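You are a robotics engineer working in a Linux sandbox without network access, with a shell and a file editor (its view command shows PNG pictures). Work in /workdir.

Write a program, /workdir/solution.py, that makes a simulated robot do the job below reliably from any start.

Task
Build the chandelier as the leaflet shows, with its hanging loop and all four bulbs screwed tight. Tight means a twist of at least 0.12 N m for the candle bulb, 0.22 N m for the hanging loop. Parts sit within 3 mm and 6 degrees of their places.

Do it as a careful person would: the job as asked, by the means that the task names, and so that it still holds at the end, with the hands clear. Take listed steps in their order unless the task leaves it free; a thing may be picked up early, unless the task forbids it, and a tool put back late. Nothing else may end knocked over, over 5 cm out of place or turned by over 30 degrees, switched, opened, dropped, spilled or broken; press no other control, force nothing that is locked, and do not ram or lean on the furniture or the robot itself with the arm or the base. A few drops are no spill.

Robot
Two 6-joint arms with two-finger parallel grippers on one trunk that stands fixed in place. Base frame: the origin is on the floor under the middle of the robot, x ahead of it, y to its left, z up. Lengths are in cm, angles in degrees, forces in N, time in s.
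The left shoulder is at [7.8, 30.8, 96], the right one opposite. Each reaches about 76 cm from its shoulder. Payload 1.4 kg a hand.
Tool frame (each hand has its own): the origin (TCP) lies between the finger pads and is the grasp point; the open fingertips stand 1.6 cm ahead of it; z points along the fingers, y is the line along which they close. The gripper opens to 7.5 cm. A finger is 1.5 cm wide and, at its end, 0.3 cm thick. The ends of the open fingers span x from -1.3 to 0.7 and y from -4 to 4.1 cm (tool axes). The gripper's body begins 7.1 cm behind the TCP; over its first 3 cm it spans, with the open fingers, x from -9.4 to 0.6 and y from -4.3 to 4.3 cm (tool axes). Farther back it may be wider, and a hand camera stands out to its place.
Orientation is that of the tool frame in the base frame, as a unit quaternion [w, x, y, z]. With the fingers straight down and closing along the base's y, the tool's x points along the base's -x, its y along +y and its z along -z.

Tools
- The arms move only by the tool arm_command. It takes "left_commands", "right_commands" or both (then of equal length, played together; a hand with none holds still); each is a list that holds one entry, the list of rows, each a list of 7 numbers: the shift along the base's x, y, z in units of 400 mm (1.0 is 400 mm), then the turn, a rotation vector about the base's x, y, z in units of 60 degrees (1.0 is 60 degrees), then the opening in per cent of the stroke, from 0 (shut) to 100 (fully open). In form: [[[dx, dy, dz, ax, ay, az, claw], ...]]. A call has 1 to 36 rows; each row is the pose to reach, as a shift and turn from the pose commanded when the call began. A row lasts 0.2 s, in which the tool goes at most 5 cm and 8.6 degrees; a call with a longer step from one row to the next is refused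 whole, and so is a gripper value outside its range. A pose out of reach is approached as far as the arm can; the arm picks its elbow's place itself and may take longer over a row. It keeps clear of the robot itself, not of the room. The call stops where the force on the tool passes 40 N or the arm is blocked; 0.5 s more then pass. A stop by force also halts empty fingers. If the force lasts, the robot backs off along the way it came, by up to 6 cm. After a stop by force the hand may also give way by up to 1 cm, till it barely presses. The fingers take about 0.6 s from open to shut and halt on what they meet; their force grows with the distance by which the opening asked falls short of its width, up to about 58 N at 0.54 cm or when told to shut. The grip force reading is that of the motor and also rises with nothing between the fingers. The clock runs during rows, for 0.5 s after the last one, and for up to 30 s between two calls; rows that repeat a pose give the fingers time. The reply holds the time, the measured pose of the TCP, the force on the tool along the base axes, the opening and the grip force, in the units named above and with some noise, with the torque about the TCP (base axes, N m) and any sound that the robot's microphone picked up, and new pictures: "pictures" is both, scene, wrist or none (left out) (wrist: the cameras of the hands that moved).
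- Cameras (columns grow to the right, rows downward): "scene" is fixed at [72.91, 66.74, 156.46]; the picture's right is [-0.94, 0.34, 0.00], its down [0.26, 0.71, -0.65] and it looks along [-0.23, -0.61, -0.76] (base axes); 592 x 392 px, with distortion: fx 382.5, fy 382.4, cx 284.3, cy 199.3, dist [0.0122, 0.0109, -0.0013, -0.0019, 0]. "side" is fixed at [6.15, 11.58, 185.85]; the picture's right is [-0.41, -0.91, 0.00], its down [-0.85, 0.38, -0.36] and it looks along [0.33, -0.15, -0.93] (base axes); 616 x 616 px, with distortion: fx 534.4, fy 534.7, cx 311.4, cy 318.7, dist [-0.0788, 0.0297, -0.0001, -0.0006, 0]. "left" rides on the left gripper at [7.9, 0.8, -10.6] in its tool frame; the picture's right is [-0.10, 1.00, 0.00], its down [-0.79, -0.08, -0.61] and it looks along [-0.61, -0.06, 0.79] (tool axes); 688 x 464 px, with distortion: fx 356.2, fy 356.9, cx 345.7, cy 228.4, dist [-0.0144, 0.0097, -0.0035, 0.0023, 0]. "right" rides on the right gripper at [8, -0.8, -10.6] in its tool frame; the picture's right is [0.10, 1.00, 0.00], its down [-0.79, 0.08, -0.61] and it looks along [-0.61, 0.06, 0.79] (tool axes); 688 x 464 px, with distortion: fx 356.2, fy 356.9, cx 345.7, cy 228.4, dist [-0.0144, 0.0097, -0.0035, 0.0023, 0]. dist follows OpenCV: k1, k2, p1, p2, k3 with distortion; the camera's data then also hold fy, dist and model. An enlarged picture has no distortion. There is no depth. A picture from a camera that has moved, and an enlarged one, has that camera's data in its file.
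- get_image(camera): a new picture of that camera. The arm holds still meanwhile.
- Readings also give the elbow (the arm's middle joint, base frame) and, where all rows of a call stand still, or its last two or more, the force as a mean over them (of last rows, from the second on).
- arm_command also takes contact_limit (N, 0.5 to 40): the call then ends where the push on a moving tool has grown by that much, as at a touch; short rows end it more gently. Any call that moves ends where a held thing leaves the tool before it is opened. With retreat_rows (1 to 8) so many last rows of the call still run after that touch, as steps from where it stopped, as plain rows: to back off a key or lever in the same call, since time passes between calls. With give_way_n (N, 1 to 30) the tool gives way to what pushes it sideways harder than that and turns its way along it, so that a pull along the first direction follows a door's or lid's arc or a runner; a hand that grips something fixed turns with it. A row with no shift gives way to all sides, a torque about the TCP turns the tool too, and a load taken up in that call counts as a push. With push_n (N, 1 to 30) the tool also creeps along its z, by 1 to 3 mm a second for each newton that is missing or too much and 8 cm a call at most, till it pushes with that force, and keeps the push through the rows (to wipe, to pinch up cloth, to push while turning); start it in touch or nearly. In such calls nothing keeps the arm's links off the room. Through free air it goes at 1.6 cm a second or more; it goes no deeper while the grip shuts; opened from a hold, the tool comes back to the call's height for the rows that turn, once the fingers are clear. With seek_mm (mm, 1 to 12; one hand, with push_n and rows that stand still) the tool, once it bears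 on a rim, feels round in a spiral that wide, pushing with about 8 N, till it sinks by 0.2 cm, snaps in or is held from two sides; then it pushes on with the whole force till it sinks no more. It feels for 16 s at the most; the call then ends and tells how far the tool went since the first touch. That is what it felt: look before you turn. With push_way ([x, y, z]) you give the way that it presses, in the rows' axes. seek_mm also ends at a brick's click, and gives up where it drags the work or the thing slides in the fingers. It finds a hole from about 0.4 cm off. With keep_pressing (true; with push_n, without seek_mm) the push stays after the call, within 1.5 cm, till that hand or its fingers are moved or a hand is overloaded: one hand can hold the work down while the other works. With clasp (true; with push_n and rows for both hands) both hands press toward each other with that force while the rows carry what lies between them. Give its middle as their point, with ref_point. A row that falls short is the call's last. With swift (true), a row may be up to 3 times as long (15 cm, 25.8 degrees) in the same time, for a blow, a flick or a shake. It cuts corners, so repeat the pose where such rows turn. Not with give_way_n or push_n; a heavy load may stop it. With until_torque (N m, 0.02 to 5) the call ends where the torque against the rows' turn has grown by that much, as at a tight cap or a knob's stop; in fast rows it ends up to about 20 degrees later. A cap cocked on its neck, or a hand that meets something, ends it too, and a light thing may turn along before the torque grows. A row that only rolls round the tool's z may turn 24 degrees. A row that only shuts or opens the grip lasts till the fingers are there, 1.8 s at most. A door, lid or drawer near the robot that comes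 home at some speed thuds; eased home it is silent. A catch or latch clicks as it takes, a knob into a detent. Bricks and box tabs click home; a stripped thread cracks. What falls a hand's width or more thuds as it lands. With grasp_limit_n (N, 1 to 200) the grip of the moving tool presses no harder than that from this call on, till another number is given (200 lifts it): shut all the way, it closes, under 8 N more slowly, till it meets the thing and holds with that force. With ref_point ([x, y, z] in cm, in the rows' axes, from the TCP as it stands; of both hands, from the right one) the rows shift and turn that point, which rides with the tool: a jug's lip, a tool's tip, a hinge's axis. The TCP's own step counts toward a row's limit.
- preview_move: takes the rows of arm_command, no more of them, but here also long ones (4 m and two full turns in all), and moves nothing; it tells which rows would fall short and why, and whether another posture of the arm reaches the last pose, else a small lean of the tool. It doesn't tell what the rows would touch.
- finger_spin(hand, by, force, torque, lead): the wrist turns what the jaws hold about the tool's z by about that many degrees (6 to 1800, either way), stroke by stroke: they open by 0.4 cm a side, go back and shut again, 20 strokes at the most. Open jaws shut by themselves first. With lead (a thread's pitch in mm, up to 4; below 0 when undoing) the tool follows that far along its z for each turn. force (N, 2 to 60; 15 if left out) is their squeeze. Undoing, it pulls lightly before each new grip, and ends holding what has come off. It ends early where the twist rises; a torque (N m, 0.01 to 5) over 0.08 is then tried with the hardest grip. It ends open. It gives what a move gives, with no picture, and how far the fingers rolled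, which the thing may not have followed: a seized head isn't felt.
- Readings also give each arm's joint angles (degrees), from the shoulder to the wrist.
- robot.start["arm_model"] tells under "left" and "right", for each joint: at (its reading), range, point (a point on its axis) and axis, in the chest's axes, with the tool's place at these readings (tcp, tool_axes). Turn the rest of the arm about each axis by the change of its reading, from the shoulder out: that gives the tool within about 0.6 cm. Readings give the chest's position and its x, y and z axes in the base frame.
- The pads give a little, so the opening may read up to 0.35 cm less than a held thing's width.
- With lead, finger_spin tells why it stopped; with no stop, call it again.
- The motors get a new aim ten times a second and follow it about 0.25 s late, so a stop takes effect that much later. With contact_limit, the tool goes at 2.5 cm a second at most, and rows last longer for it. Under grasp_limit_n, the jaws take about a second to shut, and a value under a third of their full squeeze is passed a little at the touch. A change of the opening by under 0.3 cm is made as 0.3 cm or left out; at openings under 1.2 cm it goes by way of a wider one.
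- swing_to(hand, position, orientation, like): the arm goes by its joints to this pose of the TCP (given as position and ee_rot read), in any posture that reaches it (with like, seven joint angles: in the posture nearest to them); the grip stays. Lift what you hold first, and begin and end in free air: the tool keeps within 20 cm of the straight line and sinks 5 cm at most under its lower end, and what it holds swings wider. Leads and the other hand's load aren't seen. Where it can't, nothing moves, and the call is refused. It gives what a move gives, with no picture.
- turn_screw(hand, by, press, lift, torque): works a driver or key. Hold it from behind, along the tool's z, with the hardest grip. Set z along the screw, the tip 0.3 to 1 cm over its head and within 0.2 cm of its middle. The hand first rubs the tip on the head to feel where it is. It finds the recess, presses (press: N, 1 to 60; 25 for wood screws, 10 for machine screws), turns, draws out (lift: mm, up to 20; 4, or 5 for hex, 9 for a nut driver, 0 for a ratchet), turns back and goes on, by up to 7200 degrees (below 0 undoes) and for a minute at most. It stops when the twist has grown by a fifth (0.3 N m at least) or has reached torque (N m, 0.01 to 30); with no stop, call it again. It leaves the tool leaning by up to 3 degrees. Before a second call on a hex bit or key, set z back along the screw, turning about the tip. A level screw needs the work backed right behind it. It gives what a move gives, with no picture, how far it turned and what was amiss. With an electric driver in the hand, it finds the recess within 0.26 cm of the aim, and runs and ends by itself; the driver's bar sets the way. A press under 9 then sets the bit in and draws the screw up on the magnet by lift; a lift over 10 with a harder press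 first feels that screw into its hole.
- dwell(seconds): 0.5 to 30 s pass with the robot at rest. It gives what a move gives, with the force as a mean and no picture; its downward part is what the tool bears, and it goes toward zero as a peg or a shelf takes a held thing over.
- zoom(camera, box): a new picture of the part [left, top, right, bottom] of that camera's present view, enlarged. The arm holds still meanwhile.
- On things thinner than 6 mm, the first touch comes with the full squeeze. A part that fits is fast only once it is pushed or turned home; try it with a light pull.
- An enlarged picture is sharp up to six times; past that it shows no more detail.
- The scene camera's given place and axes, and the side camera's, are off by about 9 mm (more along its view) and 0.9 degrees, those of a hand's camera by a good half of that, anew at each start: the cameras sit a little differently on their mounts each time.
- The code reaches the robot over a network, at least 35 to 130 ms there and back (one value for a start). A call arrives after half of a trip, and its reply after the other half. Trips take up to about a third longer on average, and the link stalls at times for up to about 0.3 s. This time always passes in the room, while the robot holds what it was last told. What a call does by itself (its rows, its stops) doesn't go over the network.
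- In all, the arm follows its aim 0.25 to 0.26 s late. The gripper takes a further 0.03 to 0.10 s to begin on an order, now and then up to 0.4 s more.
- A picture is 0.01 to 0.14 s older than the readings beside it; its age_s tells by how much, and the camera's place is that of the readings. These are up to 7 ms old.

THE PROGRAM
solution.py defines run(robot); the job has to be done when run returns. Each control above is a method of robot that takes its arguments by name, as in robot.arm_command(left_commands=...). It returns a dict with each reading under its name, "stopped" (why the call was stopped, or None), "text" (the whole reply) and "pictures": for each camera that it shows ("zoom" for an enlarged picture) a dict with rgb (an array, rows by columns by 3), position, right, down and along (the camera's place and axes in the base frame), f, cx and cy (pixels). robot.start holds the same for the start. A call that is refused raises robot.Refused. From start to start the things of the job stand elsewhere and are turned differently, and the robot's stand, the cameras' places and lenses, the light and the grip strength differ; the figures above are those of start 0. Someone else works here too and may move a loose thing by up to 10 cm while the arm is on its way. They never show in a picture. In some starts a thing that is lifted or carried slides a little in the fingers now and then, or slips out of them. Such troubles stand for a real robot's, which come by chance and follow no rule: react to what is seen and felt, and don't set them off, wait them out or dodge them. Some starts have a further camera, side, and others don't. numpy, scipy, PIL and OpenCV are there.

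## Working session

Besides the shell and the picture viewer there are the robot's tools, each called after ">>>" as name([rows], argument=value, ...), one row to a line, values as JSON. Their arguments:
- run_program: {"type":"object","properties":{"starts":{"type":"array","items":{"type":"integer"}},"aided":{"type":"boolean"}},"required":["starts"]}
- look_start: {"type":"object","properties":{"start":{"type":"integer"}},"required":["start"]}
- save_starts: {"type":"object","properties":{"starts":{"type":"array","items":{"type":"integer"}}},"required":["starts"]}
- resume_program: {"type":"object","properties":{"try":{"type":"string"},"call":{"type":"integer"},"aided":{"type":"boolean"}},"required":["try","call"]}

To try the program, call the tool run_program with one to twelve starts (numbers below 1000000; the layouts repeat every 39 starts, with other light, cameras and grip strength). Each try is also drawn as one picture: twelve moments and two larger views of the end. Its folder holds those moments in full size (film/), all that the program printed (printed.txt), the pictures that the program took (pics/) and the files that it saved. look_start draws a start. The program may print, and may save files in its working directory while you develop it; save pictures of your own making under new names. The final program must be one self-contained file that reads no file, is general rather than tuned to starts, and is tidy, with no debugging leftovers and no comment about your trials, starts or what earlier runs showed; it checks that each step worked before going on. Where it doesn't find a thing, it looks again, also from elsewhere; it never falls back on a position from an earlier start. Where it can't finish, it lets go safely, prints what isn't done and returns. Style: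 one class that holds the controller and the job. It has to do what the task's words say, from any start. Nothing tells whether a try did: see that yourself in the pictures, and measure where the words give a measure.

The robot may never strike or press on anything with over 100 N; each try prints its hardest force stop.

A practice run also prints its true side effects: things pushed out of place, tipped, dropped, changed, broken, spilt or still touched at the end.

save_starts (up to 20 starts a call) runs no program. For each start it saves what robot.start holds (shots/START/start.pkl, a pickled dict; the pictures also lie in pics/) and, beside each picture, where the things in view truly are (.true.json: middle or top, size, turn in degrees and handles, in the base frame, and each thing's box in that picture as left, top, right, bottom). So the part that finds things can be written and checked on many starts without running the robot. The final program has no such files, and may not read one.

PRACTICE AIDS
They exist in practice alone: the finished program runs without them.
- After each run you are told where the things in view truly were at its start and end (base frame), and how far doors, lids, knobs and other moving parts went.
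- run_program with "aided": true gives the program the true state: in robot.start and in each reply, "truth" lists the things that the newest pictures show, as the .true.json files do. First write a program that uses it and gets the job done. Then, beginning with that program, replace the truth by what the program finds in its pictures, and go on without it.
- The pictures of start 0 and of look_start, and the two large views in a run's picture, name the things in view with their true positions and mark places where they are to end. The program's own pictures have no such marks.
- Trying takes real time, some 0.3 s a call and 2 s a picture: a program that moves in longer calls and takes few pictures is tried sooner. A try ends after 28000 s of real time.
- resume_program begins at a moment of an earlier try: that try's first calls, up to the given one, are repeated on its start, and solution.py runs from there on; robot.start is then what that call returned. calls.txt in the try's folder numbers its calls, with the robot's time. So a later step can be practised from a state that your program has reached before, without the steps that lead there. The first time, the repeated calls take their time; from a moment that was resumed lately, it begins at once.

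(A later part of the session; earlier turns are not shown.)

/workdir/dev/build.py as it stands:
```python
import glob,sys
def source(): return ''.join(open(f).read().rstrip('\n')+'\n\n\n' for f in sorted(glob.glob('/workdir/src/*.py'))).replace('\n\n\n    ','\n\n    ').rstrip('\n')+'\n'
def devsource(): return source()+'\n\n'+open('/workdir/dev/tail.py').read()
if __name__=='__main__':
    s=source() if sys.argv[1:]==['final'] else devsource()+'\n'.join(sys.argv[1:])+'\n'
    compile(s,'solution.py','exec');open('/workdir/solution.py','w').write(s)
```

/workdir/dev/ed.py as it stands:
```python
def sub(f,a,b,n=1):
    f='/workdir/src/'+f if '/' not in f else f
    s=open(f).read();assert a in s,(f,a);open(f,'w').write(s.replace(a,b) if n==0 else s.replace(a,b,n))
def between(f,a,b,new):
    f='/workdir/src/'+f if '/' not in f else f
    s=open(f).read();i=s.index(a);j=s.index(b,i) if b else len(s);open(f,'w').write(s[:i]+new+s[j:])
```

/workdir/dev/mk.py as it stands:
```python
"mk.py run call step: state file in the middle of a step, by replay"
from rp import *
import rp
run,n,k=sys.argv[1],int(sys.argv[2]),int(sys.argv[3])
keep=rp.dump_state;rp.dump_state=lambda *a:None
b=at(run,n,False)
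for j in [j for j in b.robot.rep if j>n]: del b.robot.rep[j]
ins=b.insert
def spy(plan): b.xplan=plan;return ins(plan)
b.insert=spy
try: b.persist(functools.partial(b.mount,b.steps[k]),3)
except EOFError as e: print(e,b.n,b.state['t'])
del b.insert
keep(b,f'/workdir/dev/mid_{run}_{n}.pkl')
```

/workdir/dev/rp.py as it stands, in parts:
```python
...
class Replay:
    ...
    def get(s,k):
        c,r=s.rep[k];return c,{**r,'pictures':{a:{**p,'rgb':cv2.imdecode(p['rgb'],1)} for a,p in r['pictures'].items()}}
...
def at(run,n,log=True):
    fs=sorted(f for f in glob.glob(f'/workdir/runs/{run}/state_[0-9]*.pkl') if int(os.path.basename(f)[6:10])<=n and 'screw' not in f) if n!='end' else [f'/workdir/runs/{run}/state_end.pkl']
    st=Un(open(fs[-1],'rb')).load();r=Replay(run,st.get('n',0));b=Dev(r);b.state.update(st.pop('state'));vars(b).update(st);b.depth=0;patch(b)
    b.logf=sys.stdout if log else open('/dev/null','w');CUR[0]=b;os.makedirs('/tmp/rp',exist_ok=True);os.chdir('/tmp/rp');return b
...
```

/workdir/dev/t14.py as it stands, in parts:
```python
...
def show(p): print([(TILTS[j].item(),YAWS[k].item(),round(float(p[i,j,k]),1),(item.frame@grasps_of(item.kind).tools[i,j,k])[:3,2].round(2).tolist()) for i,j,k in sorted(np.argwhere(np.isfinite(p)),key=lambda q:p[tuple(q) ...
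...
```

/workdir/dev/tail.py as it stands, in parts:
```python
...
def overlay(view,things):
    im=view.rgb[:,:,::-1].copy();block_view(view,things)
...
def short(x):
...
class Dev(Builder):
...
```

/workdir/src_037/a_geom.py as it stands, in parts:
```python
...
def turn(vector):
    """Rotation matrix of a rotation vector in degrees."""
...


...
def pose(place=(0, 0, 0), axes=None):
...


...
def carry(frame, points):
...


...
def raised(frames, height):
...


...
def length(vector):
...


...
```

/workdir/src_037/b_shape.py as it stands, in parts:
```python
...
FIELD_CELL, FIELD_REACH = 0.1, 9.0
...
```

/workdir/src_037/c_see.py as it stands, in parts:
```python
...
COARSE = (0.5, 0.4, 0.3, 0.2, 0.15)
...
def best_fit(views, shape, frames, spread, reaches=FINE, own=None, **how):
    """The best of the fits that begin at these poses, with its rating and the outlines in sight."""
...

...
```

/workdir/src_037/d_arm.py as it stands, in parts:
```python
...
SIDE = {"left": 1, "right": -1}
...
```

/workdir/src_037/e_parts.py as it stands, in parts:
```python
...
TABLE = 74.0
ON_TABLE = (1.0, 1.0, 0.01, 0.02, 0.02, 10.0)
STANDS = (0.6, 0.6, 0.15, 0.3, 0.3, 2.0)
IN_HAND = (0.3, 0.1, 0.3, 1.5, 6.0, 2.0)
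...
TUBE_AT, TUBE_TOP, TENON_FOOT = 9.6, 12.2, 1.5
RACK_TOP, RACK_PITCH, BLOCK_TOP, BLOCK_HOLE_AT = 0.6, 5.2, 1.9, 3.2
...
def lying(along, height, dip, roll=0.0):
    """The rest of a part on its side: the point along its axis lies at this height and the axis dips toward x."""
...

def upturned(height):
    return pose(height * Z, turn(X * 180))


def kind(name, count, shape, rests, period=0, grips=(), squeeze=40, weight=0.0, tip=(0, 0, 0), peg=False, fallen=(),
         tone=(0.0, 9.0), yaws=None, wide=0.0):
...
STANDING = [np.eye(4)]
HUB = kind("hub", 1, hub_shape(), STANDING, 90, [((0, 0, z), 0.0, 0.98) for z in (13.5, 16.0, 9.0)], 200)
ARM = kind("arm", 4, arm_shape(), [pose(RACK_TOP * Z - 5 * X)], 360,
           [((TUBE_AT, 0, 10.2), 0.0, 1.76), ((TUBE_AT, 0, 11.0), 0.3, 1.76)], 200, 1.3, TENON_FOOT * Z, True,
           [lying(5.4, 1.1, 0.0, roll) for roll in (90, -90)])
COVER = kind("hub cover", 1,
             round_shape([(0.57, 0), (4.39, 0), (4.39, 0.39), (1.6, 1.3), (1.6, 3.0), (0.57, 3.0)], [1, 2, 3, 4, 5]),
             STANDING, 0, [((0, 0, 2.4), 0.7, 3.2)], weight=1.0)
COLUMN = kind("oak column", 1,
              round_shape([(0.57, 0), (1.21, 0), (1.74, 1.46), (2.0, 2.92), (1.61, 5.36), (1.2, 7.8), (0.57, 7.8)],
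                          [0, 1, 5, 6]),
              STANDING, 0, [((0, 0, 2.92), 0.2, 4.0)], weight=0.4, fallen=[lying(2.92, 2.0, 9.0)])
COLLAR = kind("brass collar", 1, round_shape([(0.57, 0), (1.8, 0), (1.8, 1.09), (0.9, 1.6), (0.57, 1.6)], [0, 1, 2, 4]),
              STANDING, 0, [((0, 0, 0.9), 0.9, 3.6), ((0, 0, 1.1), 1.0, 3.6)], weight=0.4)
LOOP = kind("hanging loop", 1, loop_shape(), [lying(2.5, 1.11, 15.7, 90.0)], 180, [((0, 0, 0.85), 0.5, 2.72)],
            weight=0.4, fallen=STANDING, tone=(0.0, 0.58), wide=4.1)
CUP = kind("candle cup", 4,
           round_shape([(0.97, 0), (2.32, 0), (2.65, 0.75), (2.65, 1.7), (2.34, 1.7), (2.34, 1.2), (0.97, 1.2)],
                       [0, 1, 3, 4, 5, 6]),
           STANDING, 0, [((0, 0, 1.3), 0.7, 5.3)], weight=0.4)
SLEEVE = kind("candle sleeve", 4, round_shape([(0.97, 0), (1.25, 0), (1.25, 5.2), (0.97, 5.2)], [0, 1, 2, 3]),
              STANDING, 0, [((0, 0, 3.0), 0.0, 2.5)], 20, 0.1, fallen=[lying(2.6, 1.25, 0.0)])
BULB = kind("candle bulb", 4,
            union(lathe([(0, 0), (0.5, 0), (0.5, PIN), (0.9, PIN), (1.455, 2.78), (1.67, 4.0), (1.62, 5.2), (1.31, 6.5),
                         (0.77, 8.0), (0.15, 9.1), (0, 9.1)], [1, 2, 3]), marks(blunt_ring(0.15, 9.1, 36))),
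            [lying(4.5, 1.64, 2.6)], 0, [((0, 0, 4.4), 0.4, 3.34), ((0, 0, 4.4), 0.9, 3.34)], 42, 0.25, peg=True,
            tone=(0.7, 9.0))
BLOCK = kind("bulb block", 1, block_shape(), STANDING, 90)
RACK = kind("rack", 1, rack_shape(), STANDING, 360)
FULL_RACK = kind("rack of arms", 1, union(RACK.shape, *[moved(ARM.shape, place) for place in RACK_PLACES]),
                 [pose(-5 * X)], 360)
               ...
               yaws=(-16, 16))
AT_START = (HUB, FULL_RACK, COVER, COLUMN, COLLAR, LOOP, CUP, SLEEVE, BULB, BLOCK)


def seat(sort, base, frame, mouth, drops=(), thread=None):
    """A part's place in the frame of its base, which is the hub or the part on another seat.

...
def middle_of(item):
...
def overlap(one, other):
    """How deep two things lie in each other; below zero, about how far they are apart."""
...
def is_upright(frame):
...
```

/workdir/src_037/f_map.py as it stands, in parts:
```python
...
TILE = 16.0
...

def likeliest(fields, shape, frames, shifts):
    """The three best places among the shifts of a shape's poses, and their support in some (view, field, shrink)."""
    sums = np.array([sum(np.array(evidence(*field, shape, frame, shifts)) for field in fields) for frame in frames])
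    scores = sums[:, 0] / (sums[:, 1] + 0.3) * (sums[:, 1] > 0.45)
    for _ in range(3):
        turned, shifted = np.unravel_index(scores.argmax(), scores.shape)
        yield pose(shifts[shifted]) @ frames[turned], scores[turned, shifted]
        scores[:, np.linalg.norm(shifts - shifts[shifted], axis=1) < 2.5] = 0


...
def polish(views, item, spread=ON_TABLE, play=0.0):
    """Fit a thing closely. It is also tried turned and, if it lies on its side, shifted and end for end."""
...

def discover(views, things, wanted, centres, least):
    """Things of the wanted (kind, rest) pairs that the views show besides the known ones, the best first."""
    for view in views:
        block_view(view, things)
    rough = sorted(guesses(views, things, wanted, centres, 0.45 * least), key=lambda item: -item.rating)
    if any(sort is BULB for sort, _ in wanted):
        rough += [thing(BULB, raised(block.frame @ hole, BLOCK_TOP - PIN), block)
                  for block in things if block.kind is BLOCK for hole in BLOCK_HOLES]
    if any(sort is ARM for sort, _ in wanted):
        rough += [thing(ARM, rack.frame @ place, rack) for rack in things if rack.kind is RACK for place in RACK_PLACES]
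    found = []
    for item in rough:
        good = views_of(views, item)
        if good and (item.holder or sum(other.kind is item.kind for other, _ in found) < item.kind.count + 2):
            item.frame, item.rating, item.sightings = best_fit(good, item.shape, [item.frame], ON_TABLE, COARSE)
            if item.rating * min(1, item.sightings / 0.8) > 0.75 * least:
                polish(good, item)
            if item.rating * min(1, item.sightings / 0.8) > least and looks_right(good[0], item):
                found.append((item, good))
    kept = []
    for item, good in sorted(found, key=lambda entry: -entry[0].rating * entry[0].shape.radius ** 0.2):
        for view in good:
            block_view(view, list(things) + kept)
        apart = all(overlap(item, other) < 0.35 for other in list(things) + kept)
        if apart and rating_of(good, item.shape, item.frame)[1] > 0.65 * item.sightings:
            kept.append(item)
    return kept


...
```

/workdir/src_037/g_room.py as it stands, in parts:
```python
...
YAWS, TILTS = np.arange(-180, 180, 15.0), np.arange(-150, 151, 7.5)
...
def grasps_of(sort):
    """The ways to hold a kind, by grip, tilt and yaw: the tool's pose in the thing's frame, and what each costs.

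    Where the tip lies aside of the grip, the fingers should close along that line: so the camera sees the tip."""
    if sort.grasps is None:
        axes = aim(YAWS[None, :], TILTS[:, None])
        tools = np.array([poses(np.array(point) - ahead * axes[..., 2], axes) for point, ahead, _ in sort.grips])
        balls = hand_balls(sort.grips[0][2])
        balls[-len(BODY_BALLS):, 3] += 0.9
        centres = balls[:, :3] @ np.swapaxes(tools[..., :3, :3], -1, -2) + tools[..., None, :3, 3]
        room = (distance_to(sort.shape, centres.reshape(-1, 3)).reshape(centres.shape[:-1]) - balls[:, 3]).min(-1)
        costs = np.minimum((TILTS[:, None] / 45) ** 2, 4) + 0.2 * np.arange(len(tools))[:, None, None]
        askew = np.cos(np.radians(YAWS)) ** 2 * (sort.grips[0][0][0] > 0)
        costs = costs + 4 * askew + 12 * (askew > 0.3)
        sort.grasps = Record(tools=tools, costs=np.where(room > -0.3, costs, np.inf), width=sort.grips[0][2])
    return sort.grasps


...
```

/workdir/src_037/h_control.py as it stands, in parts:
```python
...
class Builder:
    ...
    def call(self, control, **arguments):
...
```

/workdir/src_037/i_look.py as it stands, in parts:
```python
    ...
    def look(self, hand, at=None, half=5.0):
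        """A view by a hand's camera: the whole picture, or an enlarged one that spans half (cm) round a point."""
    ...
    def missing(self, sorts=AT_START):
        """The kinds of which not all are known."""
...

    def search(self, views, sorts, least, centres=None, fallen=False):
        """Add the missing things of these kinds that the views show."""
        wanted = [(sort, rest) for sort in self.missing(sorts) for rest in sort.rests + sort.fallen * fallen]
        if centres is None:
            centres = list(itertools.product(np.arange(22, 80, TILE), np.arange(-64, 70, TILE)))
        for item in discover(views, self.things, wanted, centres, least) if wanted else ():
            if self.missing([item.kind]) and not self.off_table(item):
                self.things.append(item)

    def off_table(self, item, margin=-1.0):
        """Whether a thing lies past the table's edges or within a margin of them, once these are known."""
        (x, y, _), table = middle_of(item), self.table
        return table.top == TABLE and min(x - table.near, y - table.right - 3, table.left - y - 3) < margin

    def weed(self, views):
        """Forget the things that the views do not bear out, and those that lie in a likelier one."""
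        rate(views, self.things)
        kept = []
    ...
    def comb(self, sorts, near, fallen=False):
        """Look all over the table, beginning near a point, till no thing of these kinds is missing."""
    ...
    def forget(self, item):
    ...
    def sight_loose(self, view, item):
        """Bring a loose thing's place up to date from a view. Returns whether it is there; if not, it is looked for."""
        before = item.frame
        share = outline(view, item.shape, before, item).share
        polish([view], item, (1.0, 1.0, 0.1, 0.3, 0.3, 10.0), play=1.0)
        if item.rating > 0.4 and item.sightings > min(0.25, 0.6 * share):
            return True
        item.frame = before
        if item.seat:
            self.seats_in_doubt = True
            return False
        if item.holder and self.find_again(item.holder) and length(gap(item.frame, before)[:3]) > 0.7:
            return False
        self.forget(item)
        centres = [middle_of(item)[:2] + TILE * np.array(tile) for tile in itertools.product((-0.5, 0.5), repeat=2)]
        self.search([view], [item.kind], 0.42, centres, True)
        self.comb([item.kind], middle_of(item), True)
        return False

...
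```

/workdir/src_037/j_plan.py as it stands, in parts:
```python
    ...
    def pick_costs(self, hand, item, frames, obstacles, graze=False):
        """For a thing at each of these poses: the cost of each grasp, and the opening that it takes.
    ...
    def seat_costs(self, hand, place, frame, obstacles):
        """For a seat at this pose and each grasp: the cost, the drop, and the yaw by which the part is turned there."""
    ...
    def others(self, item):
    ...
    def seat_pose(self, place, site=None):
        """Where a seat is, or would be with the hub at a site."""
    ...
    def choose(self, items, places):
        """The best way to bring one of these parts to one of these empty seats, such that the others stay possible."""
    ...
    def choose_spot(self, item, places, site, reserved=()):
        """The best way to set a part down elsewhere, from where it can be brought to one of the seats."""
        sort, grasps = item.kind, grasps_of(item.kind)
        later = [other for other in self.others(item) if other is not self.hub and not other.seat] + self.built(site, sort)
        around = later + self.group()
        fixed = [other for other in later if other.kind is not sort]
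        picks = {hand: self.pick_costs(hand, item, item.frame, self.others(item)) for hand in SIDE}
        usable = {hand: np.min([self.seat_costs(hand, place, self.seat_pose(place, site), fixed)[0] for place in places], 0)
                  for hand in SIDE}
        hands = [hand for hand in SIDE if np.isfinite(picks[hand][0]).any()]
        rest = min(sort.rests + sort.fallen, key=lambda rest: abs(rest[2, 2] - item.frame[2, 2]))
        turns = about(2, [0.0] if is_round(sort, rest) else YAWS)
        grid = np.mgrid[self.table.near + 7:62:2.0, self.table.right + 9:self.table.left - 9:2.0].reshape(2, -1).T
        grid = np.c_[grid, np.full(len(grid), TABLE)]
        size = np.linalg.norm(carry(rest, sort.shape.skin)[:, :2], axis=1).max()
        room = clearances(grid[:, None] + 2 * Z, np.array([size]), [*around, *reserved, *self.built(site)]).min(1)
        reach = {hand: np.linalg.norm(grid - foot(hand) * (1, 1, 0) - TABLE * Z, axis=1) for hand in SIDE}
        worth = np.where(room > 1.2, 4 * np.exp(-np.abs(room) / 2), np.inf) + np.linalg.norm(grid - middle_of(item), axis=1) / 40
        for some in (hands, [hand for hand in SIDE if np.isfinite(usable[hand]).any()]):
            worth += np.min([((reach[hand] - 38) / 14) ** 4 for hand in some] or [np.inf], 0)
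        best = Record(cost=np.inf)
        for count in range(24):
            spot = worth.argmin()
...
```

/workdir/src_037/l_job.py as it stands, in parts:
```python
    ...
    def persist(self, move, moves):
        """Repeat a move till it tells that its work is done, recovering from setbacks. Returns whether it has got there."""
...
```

```bash
cd /workdir/src; cat > /tmp/e.py <<'EOF'
from ed import *
sub('e_parts.py','''STANDS = (0.6''','''PROPPED = (1.0, 1.0, 0.5, 5.0, 5.0, 10.0)
STANDS = (0.6''')
sub('e_parts.py','''def upturned(height):
    return pose(height * Z, turn(X * 180))


''','')
sub('e_parts.py','''           [((TUBE_AT, 0, 10.2), 0.0, 1.76), ((TUBE_AT, 0, 11.0), 0.3, 1.76)], 200, 1.3, TENON_FOOT * Z, True,
           [lying(5.4, 1.1, 0.0, roll) for roll in (90, -90)])''','''           [((TUBE_AT, 0, 10.2), 0.0, 1.76), ((TUBE_AT, 0, 11.0), 0.3, 1.76), ((TUBE_AT, 0, 9.0), 1.05, 1.76)],
           200, 1.3, TENON_FOOT * Z, True, [lying(5.4, 0.9, 0.0, roll) for roll in (92, -92)])''')
sub('e_parts.py','''              STANDING, 0, [((0, 0, 3.0), 0.0, 2.5)], 20, 0.1, fallen=[lying(2.6, 1.25, 0.0)])''','''              STANDING, 0, [((0, 0, 3.0), 0.0, 2.5), ((0, 0, 3.0), 0.8, 2.5)], 20, 0.1, fallen=[lying(2.6, 1.25, 0.0)])''')
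sub('e_parts.py','''AT_START = (HUB, FULL_RACK, COVER, COLUMN, COLLAR, LOOP, CUP, SLEEVE, BULB, BLOCK)
''','''AT_START = (HUB, FULL_RACK, COVER, COLUMN, COLLAR, LOOP, CUP, SLEEVE, BULB, BLOCK)
# How parts lie that have fallen onto the rack: on its base, or an arm with one end on its pockets.
ON_RACK = [(sort, raised(rest, RACK_TOP)) for sort in (ARM, CUP, SLEEVE, BULB) for rest in sort.rests + sort.fallen]
ON_RACK += [(ARM, lying(5.4, height, 0.0, side * roll)) for height, roll in ((3.8, 75), (1.2, 105)) for side in (1, -1)]
''')
sub('g_room.py','''        costs = np.minimum((TILTS[:, None] / 45) ** 2, 4) + 0.2 * np.arange(len(tools))[:, None, None]
''','''        ranks = [0.2 * k + 4 * (ahead > sort.grips[0][1] + 0.7) for k, (_, ahead, _) in enumerate(sort.grips)]
        costs = np.minimum((TILTS[:, None] / 45) ** 2, 4) + np.reshape(ranks, (-1, 1, 1))
''')
sub('g_room.py','''    Where the tip lies aside of the grip, the fingers should close along that line: so the camera sees the tip."""''','''    Where the tip lies aside of the grip, the fingers should close along that line: so the camera sees the tip.
    A grip with the mere fingertips is a last resort for a thin part that has fallen over."""''')
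sub('f_map.py','def discover(views, things, wanted, centres, least):','def discover(views, things, wanted, centres, least, spread=ON_TABLE):')
sub('f_map.py','best_fit(good, item.shape, [item.frame], ON_TABLE, COARSE)','best_fit(good, item.shape, [item.frame], spread, COARSE)')
sub('f_map.py','                polish(good, item)\n','                polish(good, item, spread)\n')
between('i_look.py','    def search(self','    def off_table','''    def search(self, views, sorts, least, centres=None, fallen=False):
        """Add the missing things of these kinds that the views show. One that has fallen may also lie on the rack."""
        wanted = [(sort, rest) for sort in self.missing(sorts) for rest in sort.rests + sort.fallen * fallen]
        if centres is None:
            centres = list(itertools.product(np.arange(22, 80, TILE), np.arange(-64, 70, TILE)))
        self.admit(discover(views, self.things, wanted, centres, least) if wanted else ())
        wanted = [(sort, rest) for lost in self.missing(sorts) for sort, rest in ON_RACK if sort is lost]
        for rack in [item for item in self.things if item.kind is RACK and wanted and fallen]:
            found = discover(views, self.others(rack), wanted, tiles_round(rack), least, PROPPED)
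            self.admit(item for item in found if -0.5 < overlap(item, rack) < 1.0)

    def admit(self, found):
        for item in found:
            if self.missing([item.kind]) and not self.off_table(item):
                self.things.append(item)

''')
sub('i_look.py','''        centres = [middle_of(item)[:2] + TILE * np.array(tile) for tile in itertools.product((-0.5, 0.5), repeat=2)]
        self.search([view], [item.kind], 0.42, centres, True)
''','''        self.search([view], [item.kind], 0.42, tiles_round(item), True)
''')
sub('i_look.py','''        polish([view], item, (1.0, 1.0, 0.1, 0.3, 0.3, 10.0), play=1.0)
''','''        polish([view], item, PROPPED if item.kind is ARM and not is_upright(before) else LOOSE, play=1.0)
''')
sub('e_parts.py','PROPPED = (','LOOSE = (1.0, 1.0, 0.1, 0.3, 0.3, 10.0)\nPROPPED = (')
sub('f_map.py','''def likeliest(''','''def tiles_round(item):
    return [middle_of(item)[:2] + TILE * np.array(tile) for tile in itertools.product((-0.5, 0.5), repeat=2)]


def likeliest(''')
sub('j_plan.py','''        rest = min(sort.rests + sort.fallen, key=lambda rest: abs(rest[2, 2] - item.frame[2, 2]))
''','''        rest = min(sort.rests + sort.fallen, key=lambda rest: length((rest - item.frame)[2, :3] * (0.1, 0.1, 1)))
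''')
EOF
PYTHONPATH=/workdir/dev python /tmp/e.py; cat ../dev/ed.py; cd ../dev; cat > /tmp/c.py <<'EOF'
from rp import *
import time
b=at('033_start187',99,False)
print([short(t) for t in b.things if t.kind is ARM])
arm=[t for t in b.things if t.kind is ARM and not t.seat and middle_of(t)[0]>40][0]
b.forget(arm)
views=[]
for k in (108,110,112,114):
    b.robot.n=k-2;b.call('arm_command');a=b.arms['left']
    c,r=b.robot.get(k);hand=list(r['pictures'])[0]
    v=b.look(hand);views.append(v)
    keep=list(b.things);t0=time.time()
    b.search([v],[ARM],0.48,fallen=True)
    new=b.things[len(keep):]
    print(k,hand,[(short(t),round(t.rating,2),t.frame[2,:3]) for t in new],round(time.time()-t0,1))
    cv2.imwrite(f'/tmp/f{k}.png',overlay(v,b.things))
    if new: found=new[0]
    b.things=keep
b.things.append(found)
for hand in SIDE: print(hand,b.pick_costs(hand,found,found.frame,b.others(found))[0].min((1,2)))
for p in b.steps[0]:
    keep=list(b.things)
    if p.part: b.forget(p.part)
    print(short(b.choose([found],[p])))
    b.things=keep
EOF
PYTHONPATH=$PYTHONPATH:. python /tmp/c.py; cd ..; python dev/mont.py /tmp/m.png 2 688 /tmp/f108.png /tmp/f110.png /tmp/f112.png /tmp/f114.png
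```

```text
def sub(f,a,b,n=1):
    f='/workdir/src/'+f if '/' not in f else f
    s=open(f).read();assert a in s,(f,a);open(f,'w').write(s.replace(a,b) if n==0 else s.replace(a,b,n))
def between(f,a,b,new):
    f='/workdir/src/'+f if '/' not in f else f
    s=open(f).read();i=s.index(a);j=s.index(b,i) if b else len(s);open(f,'w').write(s[:i]+new+s[j:])
['arm@[44.33 25.88 80.7 ]', 'arm@[39.67  6.8  80.07]', 'arm@[28.5   6.96 80.1 ]', 'arm@[28.73 25.92 80.7 ]']
108 left [('arm@[49.31 25.03 76.48]', np.float64(0.62), array([-0.24,  0.97, -0.02]))] 2.8
110 left [('arm@[49.5  25.19 76.31]', np.float64(0.62), array([-0.22,  0.97, -0.02]))] 2.5
112 left [('arm@[49.19 25.37 76.41]', np.float64(0.49), array([-0.23,  0.97, -0.07]))] 2.7
114 left [] 1.9
left [  inf 13.65  9.21]
right [inf inf inf]
{cost=inf item=arm@[49.19 25.37 76.41] seat=seat:arm0}
{cost=inf item=arm@[49.19 25.37 76.41] seat=seat:arm90}
{cost=inf item=arm@[49.19 25.37 76.41] seat=seat:arm180}
{cost=inf item=arm@[49.19 25.37 76.41] seat=seat:arm-90}
```

View /tmp/m.png

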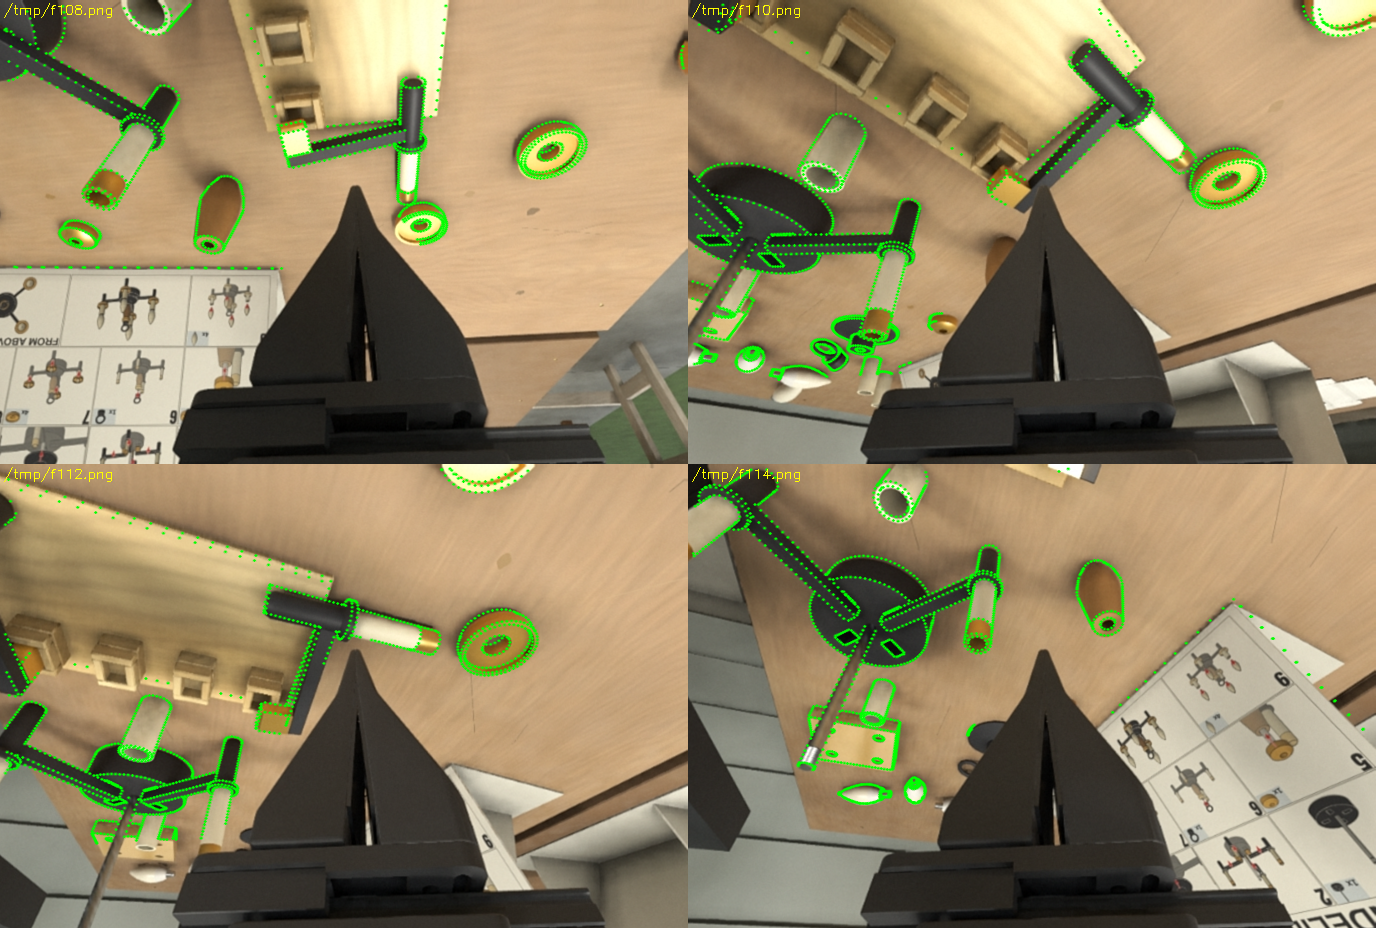

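```bash
cd /workdir/dev; cat > /tmp/c.py <<'EOF'
from rp import *
import time
b=at('033_start187',99,False)
arm=[t for t in b.things if t.kind is ARM and not t.seat and middle_of(t)[0]>40][0]
b.forget(arm)
b.robot.n=108;b.call('arm_command');v=b.look('left');b.search([v],[ARM],0.48,fallen=True);found=b.things[-1]
print(short(found),b.hub.frame[:3,3])
def show(c,name):
    c=c.min(0);print(name,[(int(TILTS[i]),int(YAWS[j]),round(float(c[i,j]),1)) for i,j in zip(*np.nonzero(c<22)) if abs(TILTS[i])>=37 and abs(abs(YAWS[j])-90)<20])
for hand in SIDE: show(b.pick_costs(hand,found,found.frame,b.others(found))[0],hand+' pick')
for p in b.steps[0]:
    keep=list(b.things)
    if p.part: b.forget(p.part)
    for hand in SIDE: show(b.seat_costs(hand,p,b.seat_pose(p),b.others(found))[0],f'{hand} {b.seat_pose(p)[:2,0]}')
    b.things=keep
print(short(b.choose_spot(found,[p for p in b.steps[0] if not p.part],b.hub.frame)))
EOF
PYTHONPATH=$PYTHONPATH:. python /tmp/c.py; cat ../src/d_arm.py | head -70
```

```text
arm@[49.51 25.19 76.31] [34.    1.31 74.  ]
left pick [(90, -105, 18.3), (90, -90, 9.8), (90, -75, 9.5), (97, -105, 17.3), (97, -90, 9.4), (97, -75, 9.2), (105, -105, 17.2), (105, -90, 9.4), (105, -75, 9.2), (112, -105, 17.3), (112, -90, 9.4), (112, -75, 9.2), (120, -105, 17.3), (120, -90, 10.3), (120, -75, 9.3), (127, -105, 17.3), (127, -90, 10.4), (127, -75, 9.3), (135, -105, 17.9), (135, -90, 11.0), (135, -75, 9.9)]
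right pick []
left [0.71 0.7 ] [(37, -105, 0.0), (37, -90, 0.0), (37, -75, 0.0), (45, -105, 0.0), (45, -90, 0.0), (45, -75, 0.0), (52, -105, 0.0), (52, -90, 0.0), (52, -75, 0.0), (60, -105, 0.1), (60, -90, 0.4), (60, -75, 0.4), (67, -105, 0.2), (67, -90, 2.4)]
right [0.71 0.7 ] [(-82, -105, 3.2), (-75, -105, 1.1), (-67, -105, 0.6), (-60, -105, 0.5), (-52, -105, 0.5), (-45, -105, 0.7), (-37, -105, 1.0), (52, 75, 1.2), (60, 75, 0.6), (67, 75, 0.5), (75, 75, 1.1), (82, 75, 3.2)]
left [-0.7   0.71] [(-52, -105, 3.3), (-52, -90, 1.4), (-52, -75, 0.7), (-45, -105, 1.2), (-45, -90, 0.3), (-45, -75, 0.1), (-37, -105, 0.5), (-37, -90, 0.2), (-37, -75, 0.0), (37, 90, 1.2), (37, 105, 0.1), (45, 90, 3.3), (45, 105, 0.2), (52, 105, 0.7), (60, 105, 2.8)]
right [-0.7   0.71] []
left [-0.71 -0.7 ] []
right [-0.71 -0.7 ] [(-75, 75, 3.8), (-67, 75, 1.1), (-60, 75, 0.4), (-52, 75, 0.1), (-52, 90, 0.7), (-52, 105, 2.2), (-45, 75, 0.0), (-45, 90, 0.2), (-45, 105, 0.9), (-37, 75, 0.0), (-37, 90, 0.1), (-37, 105, 0.3), (37, -105, 0.0), (37, -90, 0.4), (45, -105, 0.1), (45, -90, 1.0), (52, -105, 0.1), (52, -90, 3.0), (60, -105, 0.4), (67, -105, 1.6)]
left [ 0.7  -0.71] [(-75, 105, 2.8), (-67, 105, 0.8), (-60, 105, 0.5), (-52, 105, 0.4), (-45, 105, 0.5), (-37, 105, 0.5), (37, -75, 1.0), (37, 75, 1.1), (45, -75, 0.7), (45, 75, 0.7), (52, -75, 0.5), (52, 75, 0.7), (60, -75, 0.5), (60, 75, 1.7), (67, -75, 0.6), (75, -75, 1.3)]
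right [ 0.7  -0.71] [(37, 75, 0.0), (37, 90, 0.0), (37, 105, 0.0), (45, 75, 0.0), (45, 90, 0.0), (45, 105, 0.0), (52, 75, 0.0), (52, 90, 0.0), (52, 105, 0.0), (60, 75, 0.1), (60, 90, 0.0), (60, 105, 0.0), (67, 75, 0.2), (67, 90, 0.1), (67, 105, 0.1), (75, 75, 1.7), (75, 90, 1.0), (75, 105, 0.7)]
{cost=inf}
# ---------------------------------------------------------------- the arms

SIDE = {"left": 1, "right": -1}
OTHER = {"left": "right", "right": "left"}
LOWEST = np.array([-148.0, -88.0, 24.0, -88.0, 2.0, -118.0])
HIGHEST = np.array([173.0, 118.0, 175.0, 88.0, 178.0, 118.0])
UPPER_ARM, FOREARM, WRIST, HAND = 26.4, np.array([24.5, 0.0, 6.0]), 7.41, np.array([4.4, 0.0, 16.62])
STROKE = 7.5
# The joints' stiffness (N m a radian), and how far friction makes them trail (degrees, and degrees per N m of load).
STIFFNESS = np.array([80.0, 80.0, 80.0, 10.0, 10.0, 10.0])
LAG, LAG_BY_LOAD = np.array([0.18, 0.12, 0.23, 0.13, 0.34, 0.22]), np.array([0.0, 0.072, 0.04, 0.316, 0.0, 0.0])
# The errors of an arm: joint zeros (6), shift (3) and tilt (2) of its foot, sag of the pitch joints (3),
# play of the first joint, shift (3) and turn (3) of the camera on its mount.
ERROR_MEAN = np.r_[np.zeros(11), 0.04, 0.1, 0.2, 0.135, np.zeros(6)]
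ERROR_SPREAD = np.r_[0.5, 0.8, 1.2, 1.8, 1.4, 2.2, 0.8, 0.4, 0.5, 0.5, 1.2, 0.03, 0.1, 0.2, 0.02,
                     0.45, 0.45, 0.45, 0.35, 0.35, 0.35]


def about(axis, angles):
    """Rotation matrices about the x (0), y (1) or z (2) axis for an array of angles."""
    angles = np.radians(np.asarray(angles, float))
    result = np.zeros(angles.shape + (3, 3))
    i, j = (axis + 1) % 3, (axis + 2) % 3
    result[..., axis, axis] = 1
    result[..., i, i] = result[..., j, j] = np.cos(angles)
    result[..., j, i] = np.sin(angles)
    result[..., i, j] = -np.sin(angles)
    return result


def poses(places, axes):
    places, axes = np.asarray(places, float), np.asarray(axes, float)
    result = np.zeros(np.broadcast_shapes(places.shape[:-1], axes.shape[:-2]) + (4, 4))
    result[..., :3, :3], result[..., :3, 3], result[..., 3, 3] = axes, places, 1
    return result


def foot(hand):
    return np.array([6.0, 30.0 * SIDE[hand], 96.0])


def links(hand, joints):
    """The frames of upper arm, forearm, wrist and tool for joint angles (any leading dimensions)."""
    q = np.moveaxis(np.asarray(joints, float), -1, 0)
    side = SIDE[hand]
    slew = about(2, -side * q[0])
    upper = slew @ about(1, q[1])
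    fore = upper @ about(1, q[2] - 90)
    wrist = fore @ about(1, q[3] - 90)
    tool = wrist @ about(0, side * (q[4] - 90)) @ about(2, side * q[5]) @ DOWN
    shoulder = foot(hand) + 2.0 * slew[..., 0]
    elbow = shoulder + UPPER_ARM * upper[..., 2]
    pitch = elbow + fore @ FOREARM
    knuckle = pitch - WRIST * wrist[..., 2]
    return poses(shoulder, upper), poses(elbow, fore), poses(pitch, wrist), poses(knuckle + tool @ HAND, tool)


def joints_for(hand, tool):
    """Joint angles for tool poses; past the arm's reach the elbow's angle falls below its range."""
    side = SIDE[hand]
    knuckle = tool[..., :3, 3] - tool[..., :3, :3] @ HAND - foot(hand)
    slew = np.degrees(np.arctan2(knuckle[..., 1], knuckle[..., 0]))
    local = about(2, -slew) @ tool[..., :3, :3] @ DOWN
    pitch = np.arctan2(local[..., 0, 2], local[..., 2, 2])
    yaw = -np.arcsin(np.clip(local[..., 1, 2], -1, 1))
    roll = np.arctan2(local[..., 1, 0], local[..., 1, 1])
    out = np.hypot(knuckle[..., 0], knuckle[..., 1]) - 2.0 + WRIST * np.sin(pitch)
    up = knuckle[..., 2] + WRIST * np.cos(pitch)
    span = np.hypot(out, up)
    cosine = (UPPER_ARM ** 2 + span ** 2 - FOREARM @ FOREARM) / (2 * UPPER_ARM * span)
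```

```bash
cd /workdir/src; cat > /tmp/e.py <<'EOF'
from ed import *
sub('e_parts.py','[lying(5.4, 0.9, 0.0, roll) for roll in (92, -92)])','[lying(6.1, 1.1, 0.0, roll) @ pose(-5.5 * X) for roll in (93, -93)])')
sub('e_parts.py','''ON_RACK += [(ARM, lying(5.4, height, 0.0, side * roll)) for height, roll in ((3.8, 75), (1.2, 105)) for side in (1, -1)]''',
'''ON_RACK += [(ARM, lying(6.1, 2.4, 0.0, roll) @ pose(-5.5 * X)) for roll in (75, 105, -75, -105)]''')
sub('j_plan.py','size = np.linalg.norm(carry(rest, sort.shape.skin)[:, :2], axis=1).max()','size = min(np.linalg.norm(carry(rest, sort.shape.skin)[:, :2], axis=1).max(), FIELD_REACH - 2)')
EOF
PYTHONPATH=/workdir/dev python /tmp/e.py; cd ../dev; cat > /tmp/c.py <<'EOF'
from rp import *
import time
print([carry(r,ARM.shape.skin)[:,2].min() for r in ARM.fallen])
b=at('033_start187',99,False)
arm=[t for t in b.things if t.kind is ARM and not t.seat and middle_of(t)[0]>40][0]
b.forget(arm)
b.robot.n=108;b.call('arm_command');v=b.look('left');b.search([v],[ARM],0.48,fallen=True);found=b.things[-1]
print(short(found),b.hub.frame[:3,3])
def show(c,name):
    c=c.min(0);print(name,[(int(TILTS[i]),int(YAWS[j]),round(float(c[i,j]),1)) for i,j in zip(*np.nonzero(c<22)) if abs(TILTS[i])>=37 and abs(abs(YAWS[j])-90)<20])
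t0=time.time()
empty=[p for p in b.steps[0] if not p.part]
for p in empty:
    plan=b.choose_spot(found,[p],b.hub.frame)
    print(short(plan),time.time()-t0)
    if plan.cost<1e9:
        f=found.frame;found.frame=plan.goal
        print(short(b.choose([found],[p])));found.frame=f
EOF
PYTHONPATH=$PYTHONPATH:. python /tmp/c.py; cat mock.py
```

```text
[np.float64(0.18822109974913215), np.float64(0.18822109974913215)]
arm@[49.5  25.2  76.33] [34.    1.31 74.  ]
{cost=29.51 item=arm@[49.5  25.2  76.33] hand=left grasp=<[9.33 1.01 8.86] tilt 83 yaw -75> opening=4.16 holder=None goal=<[46.79  9.53 74.81] tilt 90 yaw -30>} 8.860857725143433
{cost=7.02 item=arm@[48.05  1.76 75.07] seat=seat:arm180 hand=right grasp=<[9.6  0.74 9.74] tilt 45 yaw -90> opening=4.16 drop=0.00 yaw=0.00}
{cost=28.46 item=arm@[49.5  25.2  76.33] hand=left grasp=<[9.6  1.05 9.  ] tilt 90 yaw 90> opening=4.16 holder=None goal=<[20.69 58.04 74.81] tilt 90 yaw 30>} 18.325084924697876
{cost=8.64 item=arm@[28.05 55.24 75.07] seat=seat:arm-90 hand=left grasp=<[9.38 0.8  9.64] tilt 52 yaw -75> opening=2.86 drop=0.00 yaw=0.00}
"kinematic dry run of the plan: python mock.py map..."
import sys,pickle,time,os
from build import devsource
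exec(devsource())
ALL={q.name:q for q in AT_START+(LEAFLET,RACK,ARM)}
class Rob:
    Refused=KeyError
    def __init__(s):
        s.start=pickle.load(open('/workdir/shots/0/start.pkl','rb'));s.st={k:v for k,v in s.start.items() if k!='pictures'};s.b=None
        s.cmd={h:pose(s.st[h+'_position'],Rotation.from_quat(np.roll(s.st[h+'_ee_rot'],-1)).as_matrix()) for h in SIDE}
    def arm_command(s,**k):
        for h in SIDE:
            if h+'_commands' in k:
                rows=np.array(k[h+'_commands'][0]);assert len(rows)<=36
                T=[s.cmd[h]]+[nudge(s.cmd[h],r[:6]*([40]*3+[60]*3)) for r in rows]
                for a,b in zip(T,T[1:]):
                    g=gap(b,a);assert length(g[:3])<=5 and length(g[3:])<=8.6,g
                s.cmd[h]=T[-1];s.st['t']+=0.2*len(rows)+0.6
                p=s.b.wish if s.b.wish is not None else T[-1]
                s.st[h+'_position']=list(p[:3,3]);s.st[h+'_ee_rot']=list(np.roll(Rotation.from_matrix(p[:3,:3]).as_quat(),1))
                s.st[h+'_opening']=max(rows[-1,6]*.075,s.b.width)
        return dict(s.st,stopped=None,text='')
    def get_image(s,camera,box=None):
        b=s.b;arm=b.arms[camera];L=arm.lens;size=np.array([688,464]);f,c=356.,np.array([345.,228.])
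        if box is not None:
            k=688/(box[2]-box[0]);f*=k;c=(c-box[:2])*k
        cam=b.read(camera)@MOUNT[camera];im=np.full((464,688,3),(200,160,110),np.uint8)
        v=Record(f=f,centre=c,size=size,frame=camera_pose(camera,b.joints(camera),arm.errors,arm.play),opening=s.st[camera+'_opening'],mount=nudge(MOUNT[camera],arm.errors[15:]));block_view(v,b.things)
        for t in b.things:
            d=outline(v,t.shape,t.frame,t)
            for p,a in zip(d.pixels,d.across):
                p=p-a*0.9;e=np.array([-a[1],a[0]])*d.scale*0.17
                cv2.line(im,tuple(np.round((p-e)*16).astype(int)),tuple(np.round((p+e)*16).astype(int)),(60,50,40),1,cv2.LINE_AA,4)
        pic=dict(rgb=im,f=f,cx=c[0],cy=c[1],position=cam[:3,3],right=cam[:3,0],down=cam[:3,1],along=cam[:3,2])
        return dict(s.st,stopped=None,text='',pictures={camera if box is None else 'zoom':pic})
    def zoom(s,camera,box): return s.get_image(camera,box)
VISION=bool(os.environ.get('V'))
class Mock(Dev):
    wish=None;width=0;strokes=0
    def follow(s,hand,path,*a,**k):
        s.wish=links(hand,np.array(path)[-1])[3];return super().follow(hand,path,*a,**k)
    def close_on(s,plan):
        s.width=grasps_of(plan.item.kind).width-.1;super().close_on(plan)
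    def grip(s,hand,*a):
        s.wish=s.read(hand);return super().grip(hand,*a)
    def look(s,*a,**k):
        s.pics+=1
        return super().look(*a,**k) if VISION else 1
    if not VISION:
        def sight_loose(s,h,i): s.pics+=1;return True
        def sight_held(s,*a): return True
        def sight_base(s,v,base,*a): return base.frame
        def height_of(s,v,item): return item.frame[2,3]-s.seat_pose(item.seat)[2,3]
        def search(s,*a,**k): pass
    def twist(s,h):
        p=[p for st in s.steps for p in st if p.part and not p.done][0]
        return 0.45 if p.turned>(1460 if p.kind is LOOP else 1090) else 0.0
def mock(n):
    V,T,err=pickle.load(open(f'/tmp/map{n}.pkl','rb'));del V
    r=Rob();b=r.b=Mock(r);b.pics=0;b.logf=open(f'/tmp/mock{n}.txt','w');CUR[0]=b
    b.things=[thing(ALL[q],f) for q,f in T]
    full=[t for t in b.things if t.kind is FULL_RACK][0];b.forget(full);rack=thing(RACK,full.frame);b.things+=[rack]+[thing(ARM,rack.frame@p,rack) for p in RACK_PLACES]
    for t in b.things:
        if t.kind is BULB and is_upright(t.frame): t.holder=[u for u in b.things if u.kind is BLOCK][0]
    b.hub=[t for t in b.things if t.kind is HUB][0]
    x0,y0=full.frame[0,3]-7.8,full.frame[1,3]+4.95;b.table=Record(near=x0-7.5,left=y0+39,right=y0-90.5,top=TABLE)
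    for h in SIDE: b.arms[h].errors=err[h]
    return b
if __name__=='__main__':
  os.chdir('/tmp')
  for n in sys.argv[1:]:
    b=mock(n);t0=time.process_time()
    try: b.build()
    except BaseException: traceback.print_exc(limit=-3)
    print(n,'calls',b.n,'t',round(b.state['t']),'pics',b.pics,'cpu',round(time.process_time()-t0),'seated',sum(bool(p.part) for st in b.steps for p in st))
```

```bash
cd /workdir/dev; PYTHONPATH=$PYTHONPATH:. python mk.py 033_start187 106 0; ls -la mid_033*; echo /workdir/dev/mid_033_start187_106.pkl > resume.txt; cat > exp3.py <<'EOF'
def _build(s):
    s.setbacks=0
    s.comb([ARM],np.array([45.,26,TABLE]),True)
    print(s.persist(functools.partial(s.mount,s.steps[0]),12))
Dev.build=_build
EOF
cd ..; python dev/build.py "$(cat dev/exp3.py)"
```

```text
Setback: the left arm was stopped: stopped in row 5 (left hand): the held thing left the tool; the commanded pose is now the measured one.
end of record 106 237.2
-rw-r--r-- 1 agent agent 25451 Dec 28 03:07 mid_033_start187_106.pkl
```

>>> resume_program(try="033_start187", call=106)

```text
start 187: the program ran to its end; ended at 1322 s after 569 calls; force stops 0; side effects: none; picture: runs/038_start187/film.png
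truly, at the start (base frame, cm): chandelier hub middle [45.6, -0.8, 83.2], turned 136.0 degrees; chandelier arm middle [28.5, 25.9, 80.7], turned 90.0 degrees; candle cup middle [50.9, 42.1, 74.8], turned 150.0 degrees; candle sleeve middle [56.8, -28.0, 76.6], turned -137.0 degrees; chandelier arm middle [33.7, 25.9, 80.7], turned 90.0 degrees; candle cup middle [42.7, 51.9, 74.8], turned -14.0 degrees; candle sleeve middle [35.5, 14.2, 76.6], turned -107.0 degrees; chandelier arm middle [38.9, 25.9, 80.7], turned 90.0 degrees; candle cup middle [34.3, 41.2, 74.8], turned 140.0 degrees; candle sleeve middle [61.8, -33.8, 76.6], turned 73.0 degrees; chandelier arm middle [44.1, 25.9, 80.7], turned 90.0 degrees; candle cup middle [59.5, 31.1, 74.8], turned -58.0 degrees; candle sleeve middle [34.6, -11.1, 76.6], turned -39.0 degrees; hub cover middle [51.0, -17.5, 75.5], turned 90.0 degrees; oak column middle [52.5, 11.6, 77.9], turned 93.0 degrees; brass collar middle [57.4, -7.3, 74.8], turned 41.0 degrees
truly, at the end (base frame, cm): chandelier hub middle [33.7, 1.5, 83.2], turned 133.0 degrees; chandelier arm middle [28.0, -4.0, 80.1], turned -135.0 degrees; candle cup middle [50.9, 42.1, 74.8], turned 150.0 degrees; candle sleeve middle [56.8, -28.0, 76.6], turned -137.0 degrees; chandelier arm middle [39.1, -4.3, 80.1], turned -47.0 degrees; candle cup middle [42.7, 51.9, 74.8], turned -14.0 degrees; candle sleeve middle [35.5, 14.2, 76.6], turned -107.0 degrees; chandelier arm middle [28.3, 7.3, 80.1], turned 134.0 degrees; candle cup middle [34.3, 41.2, 74.8], turned 140.0 degrees; candle sleeve middle [61.8, -33.8, 76.6], turned 73.0 degrees; chandelier arm middle [49.0, 25.2, 76.3], turned 91.0 degrees; candle cup middle [59.5, 31.1, 74.8], turned -58.0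 degrees; candle sleeve middle [34.6, -11.1, 76.6], turned -39.0 degrees; hub cover middle [51.0, -17.5, 75.5], turned 90.0 degrees; oak column middle [52.5, 11.6, 77.9], turned 93.0 degrees; brass collar middle [57.4, -7.3, 74.8], turned 41.0 degrees
Setback: the arm does not go onto its seat.
Setback: the arm does not go onto its seat.
Setback: the arm does not go onto its seat.
Setback: the arm does not go onto its seat.
Setback: the arm does not go onto its seat.
False
calls 675 cpu 123 MB 230 seated 3
```

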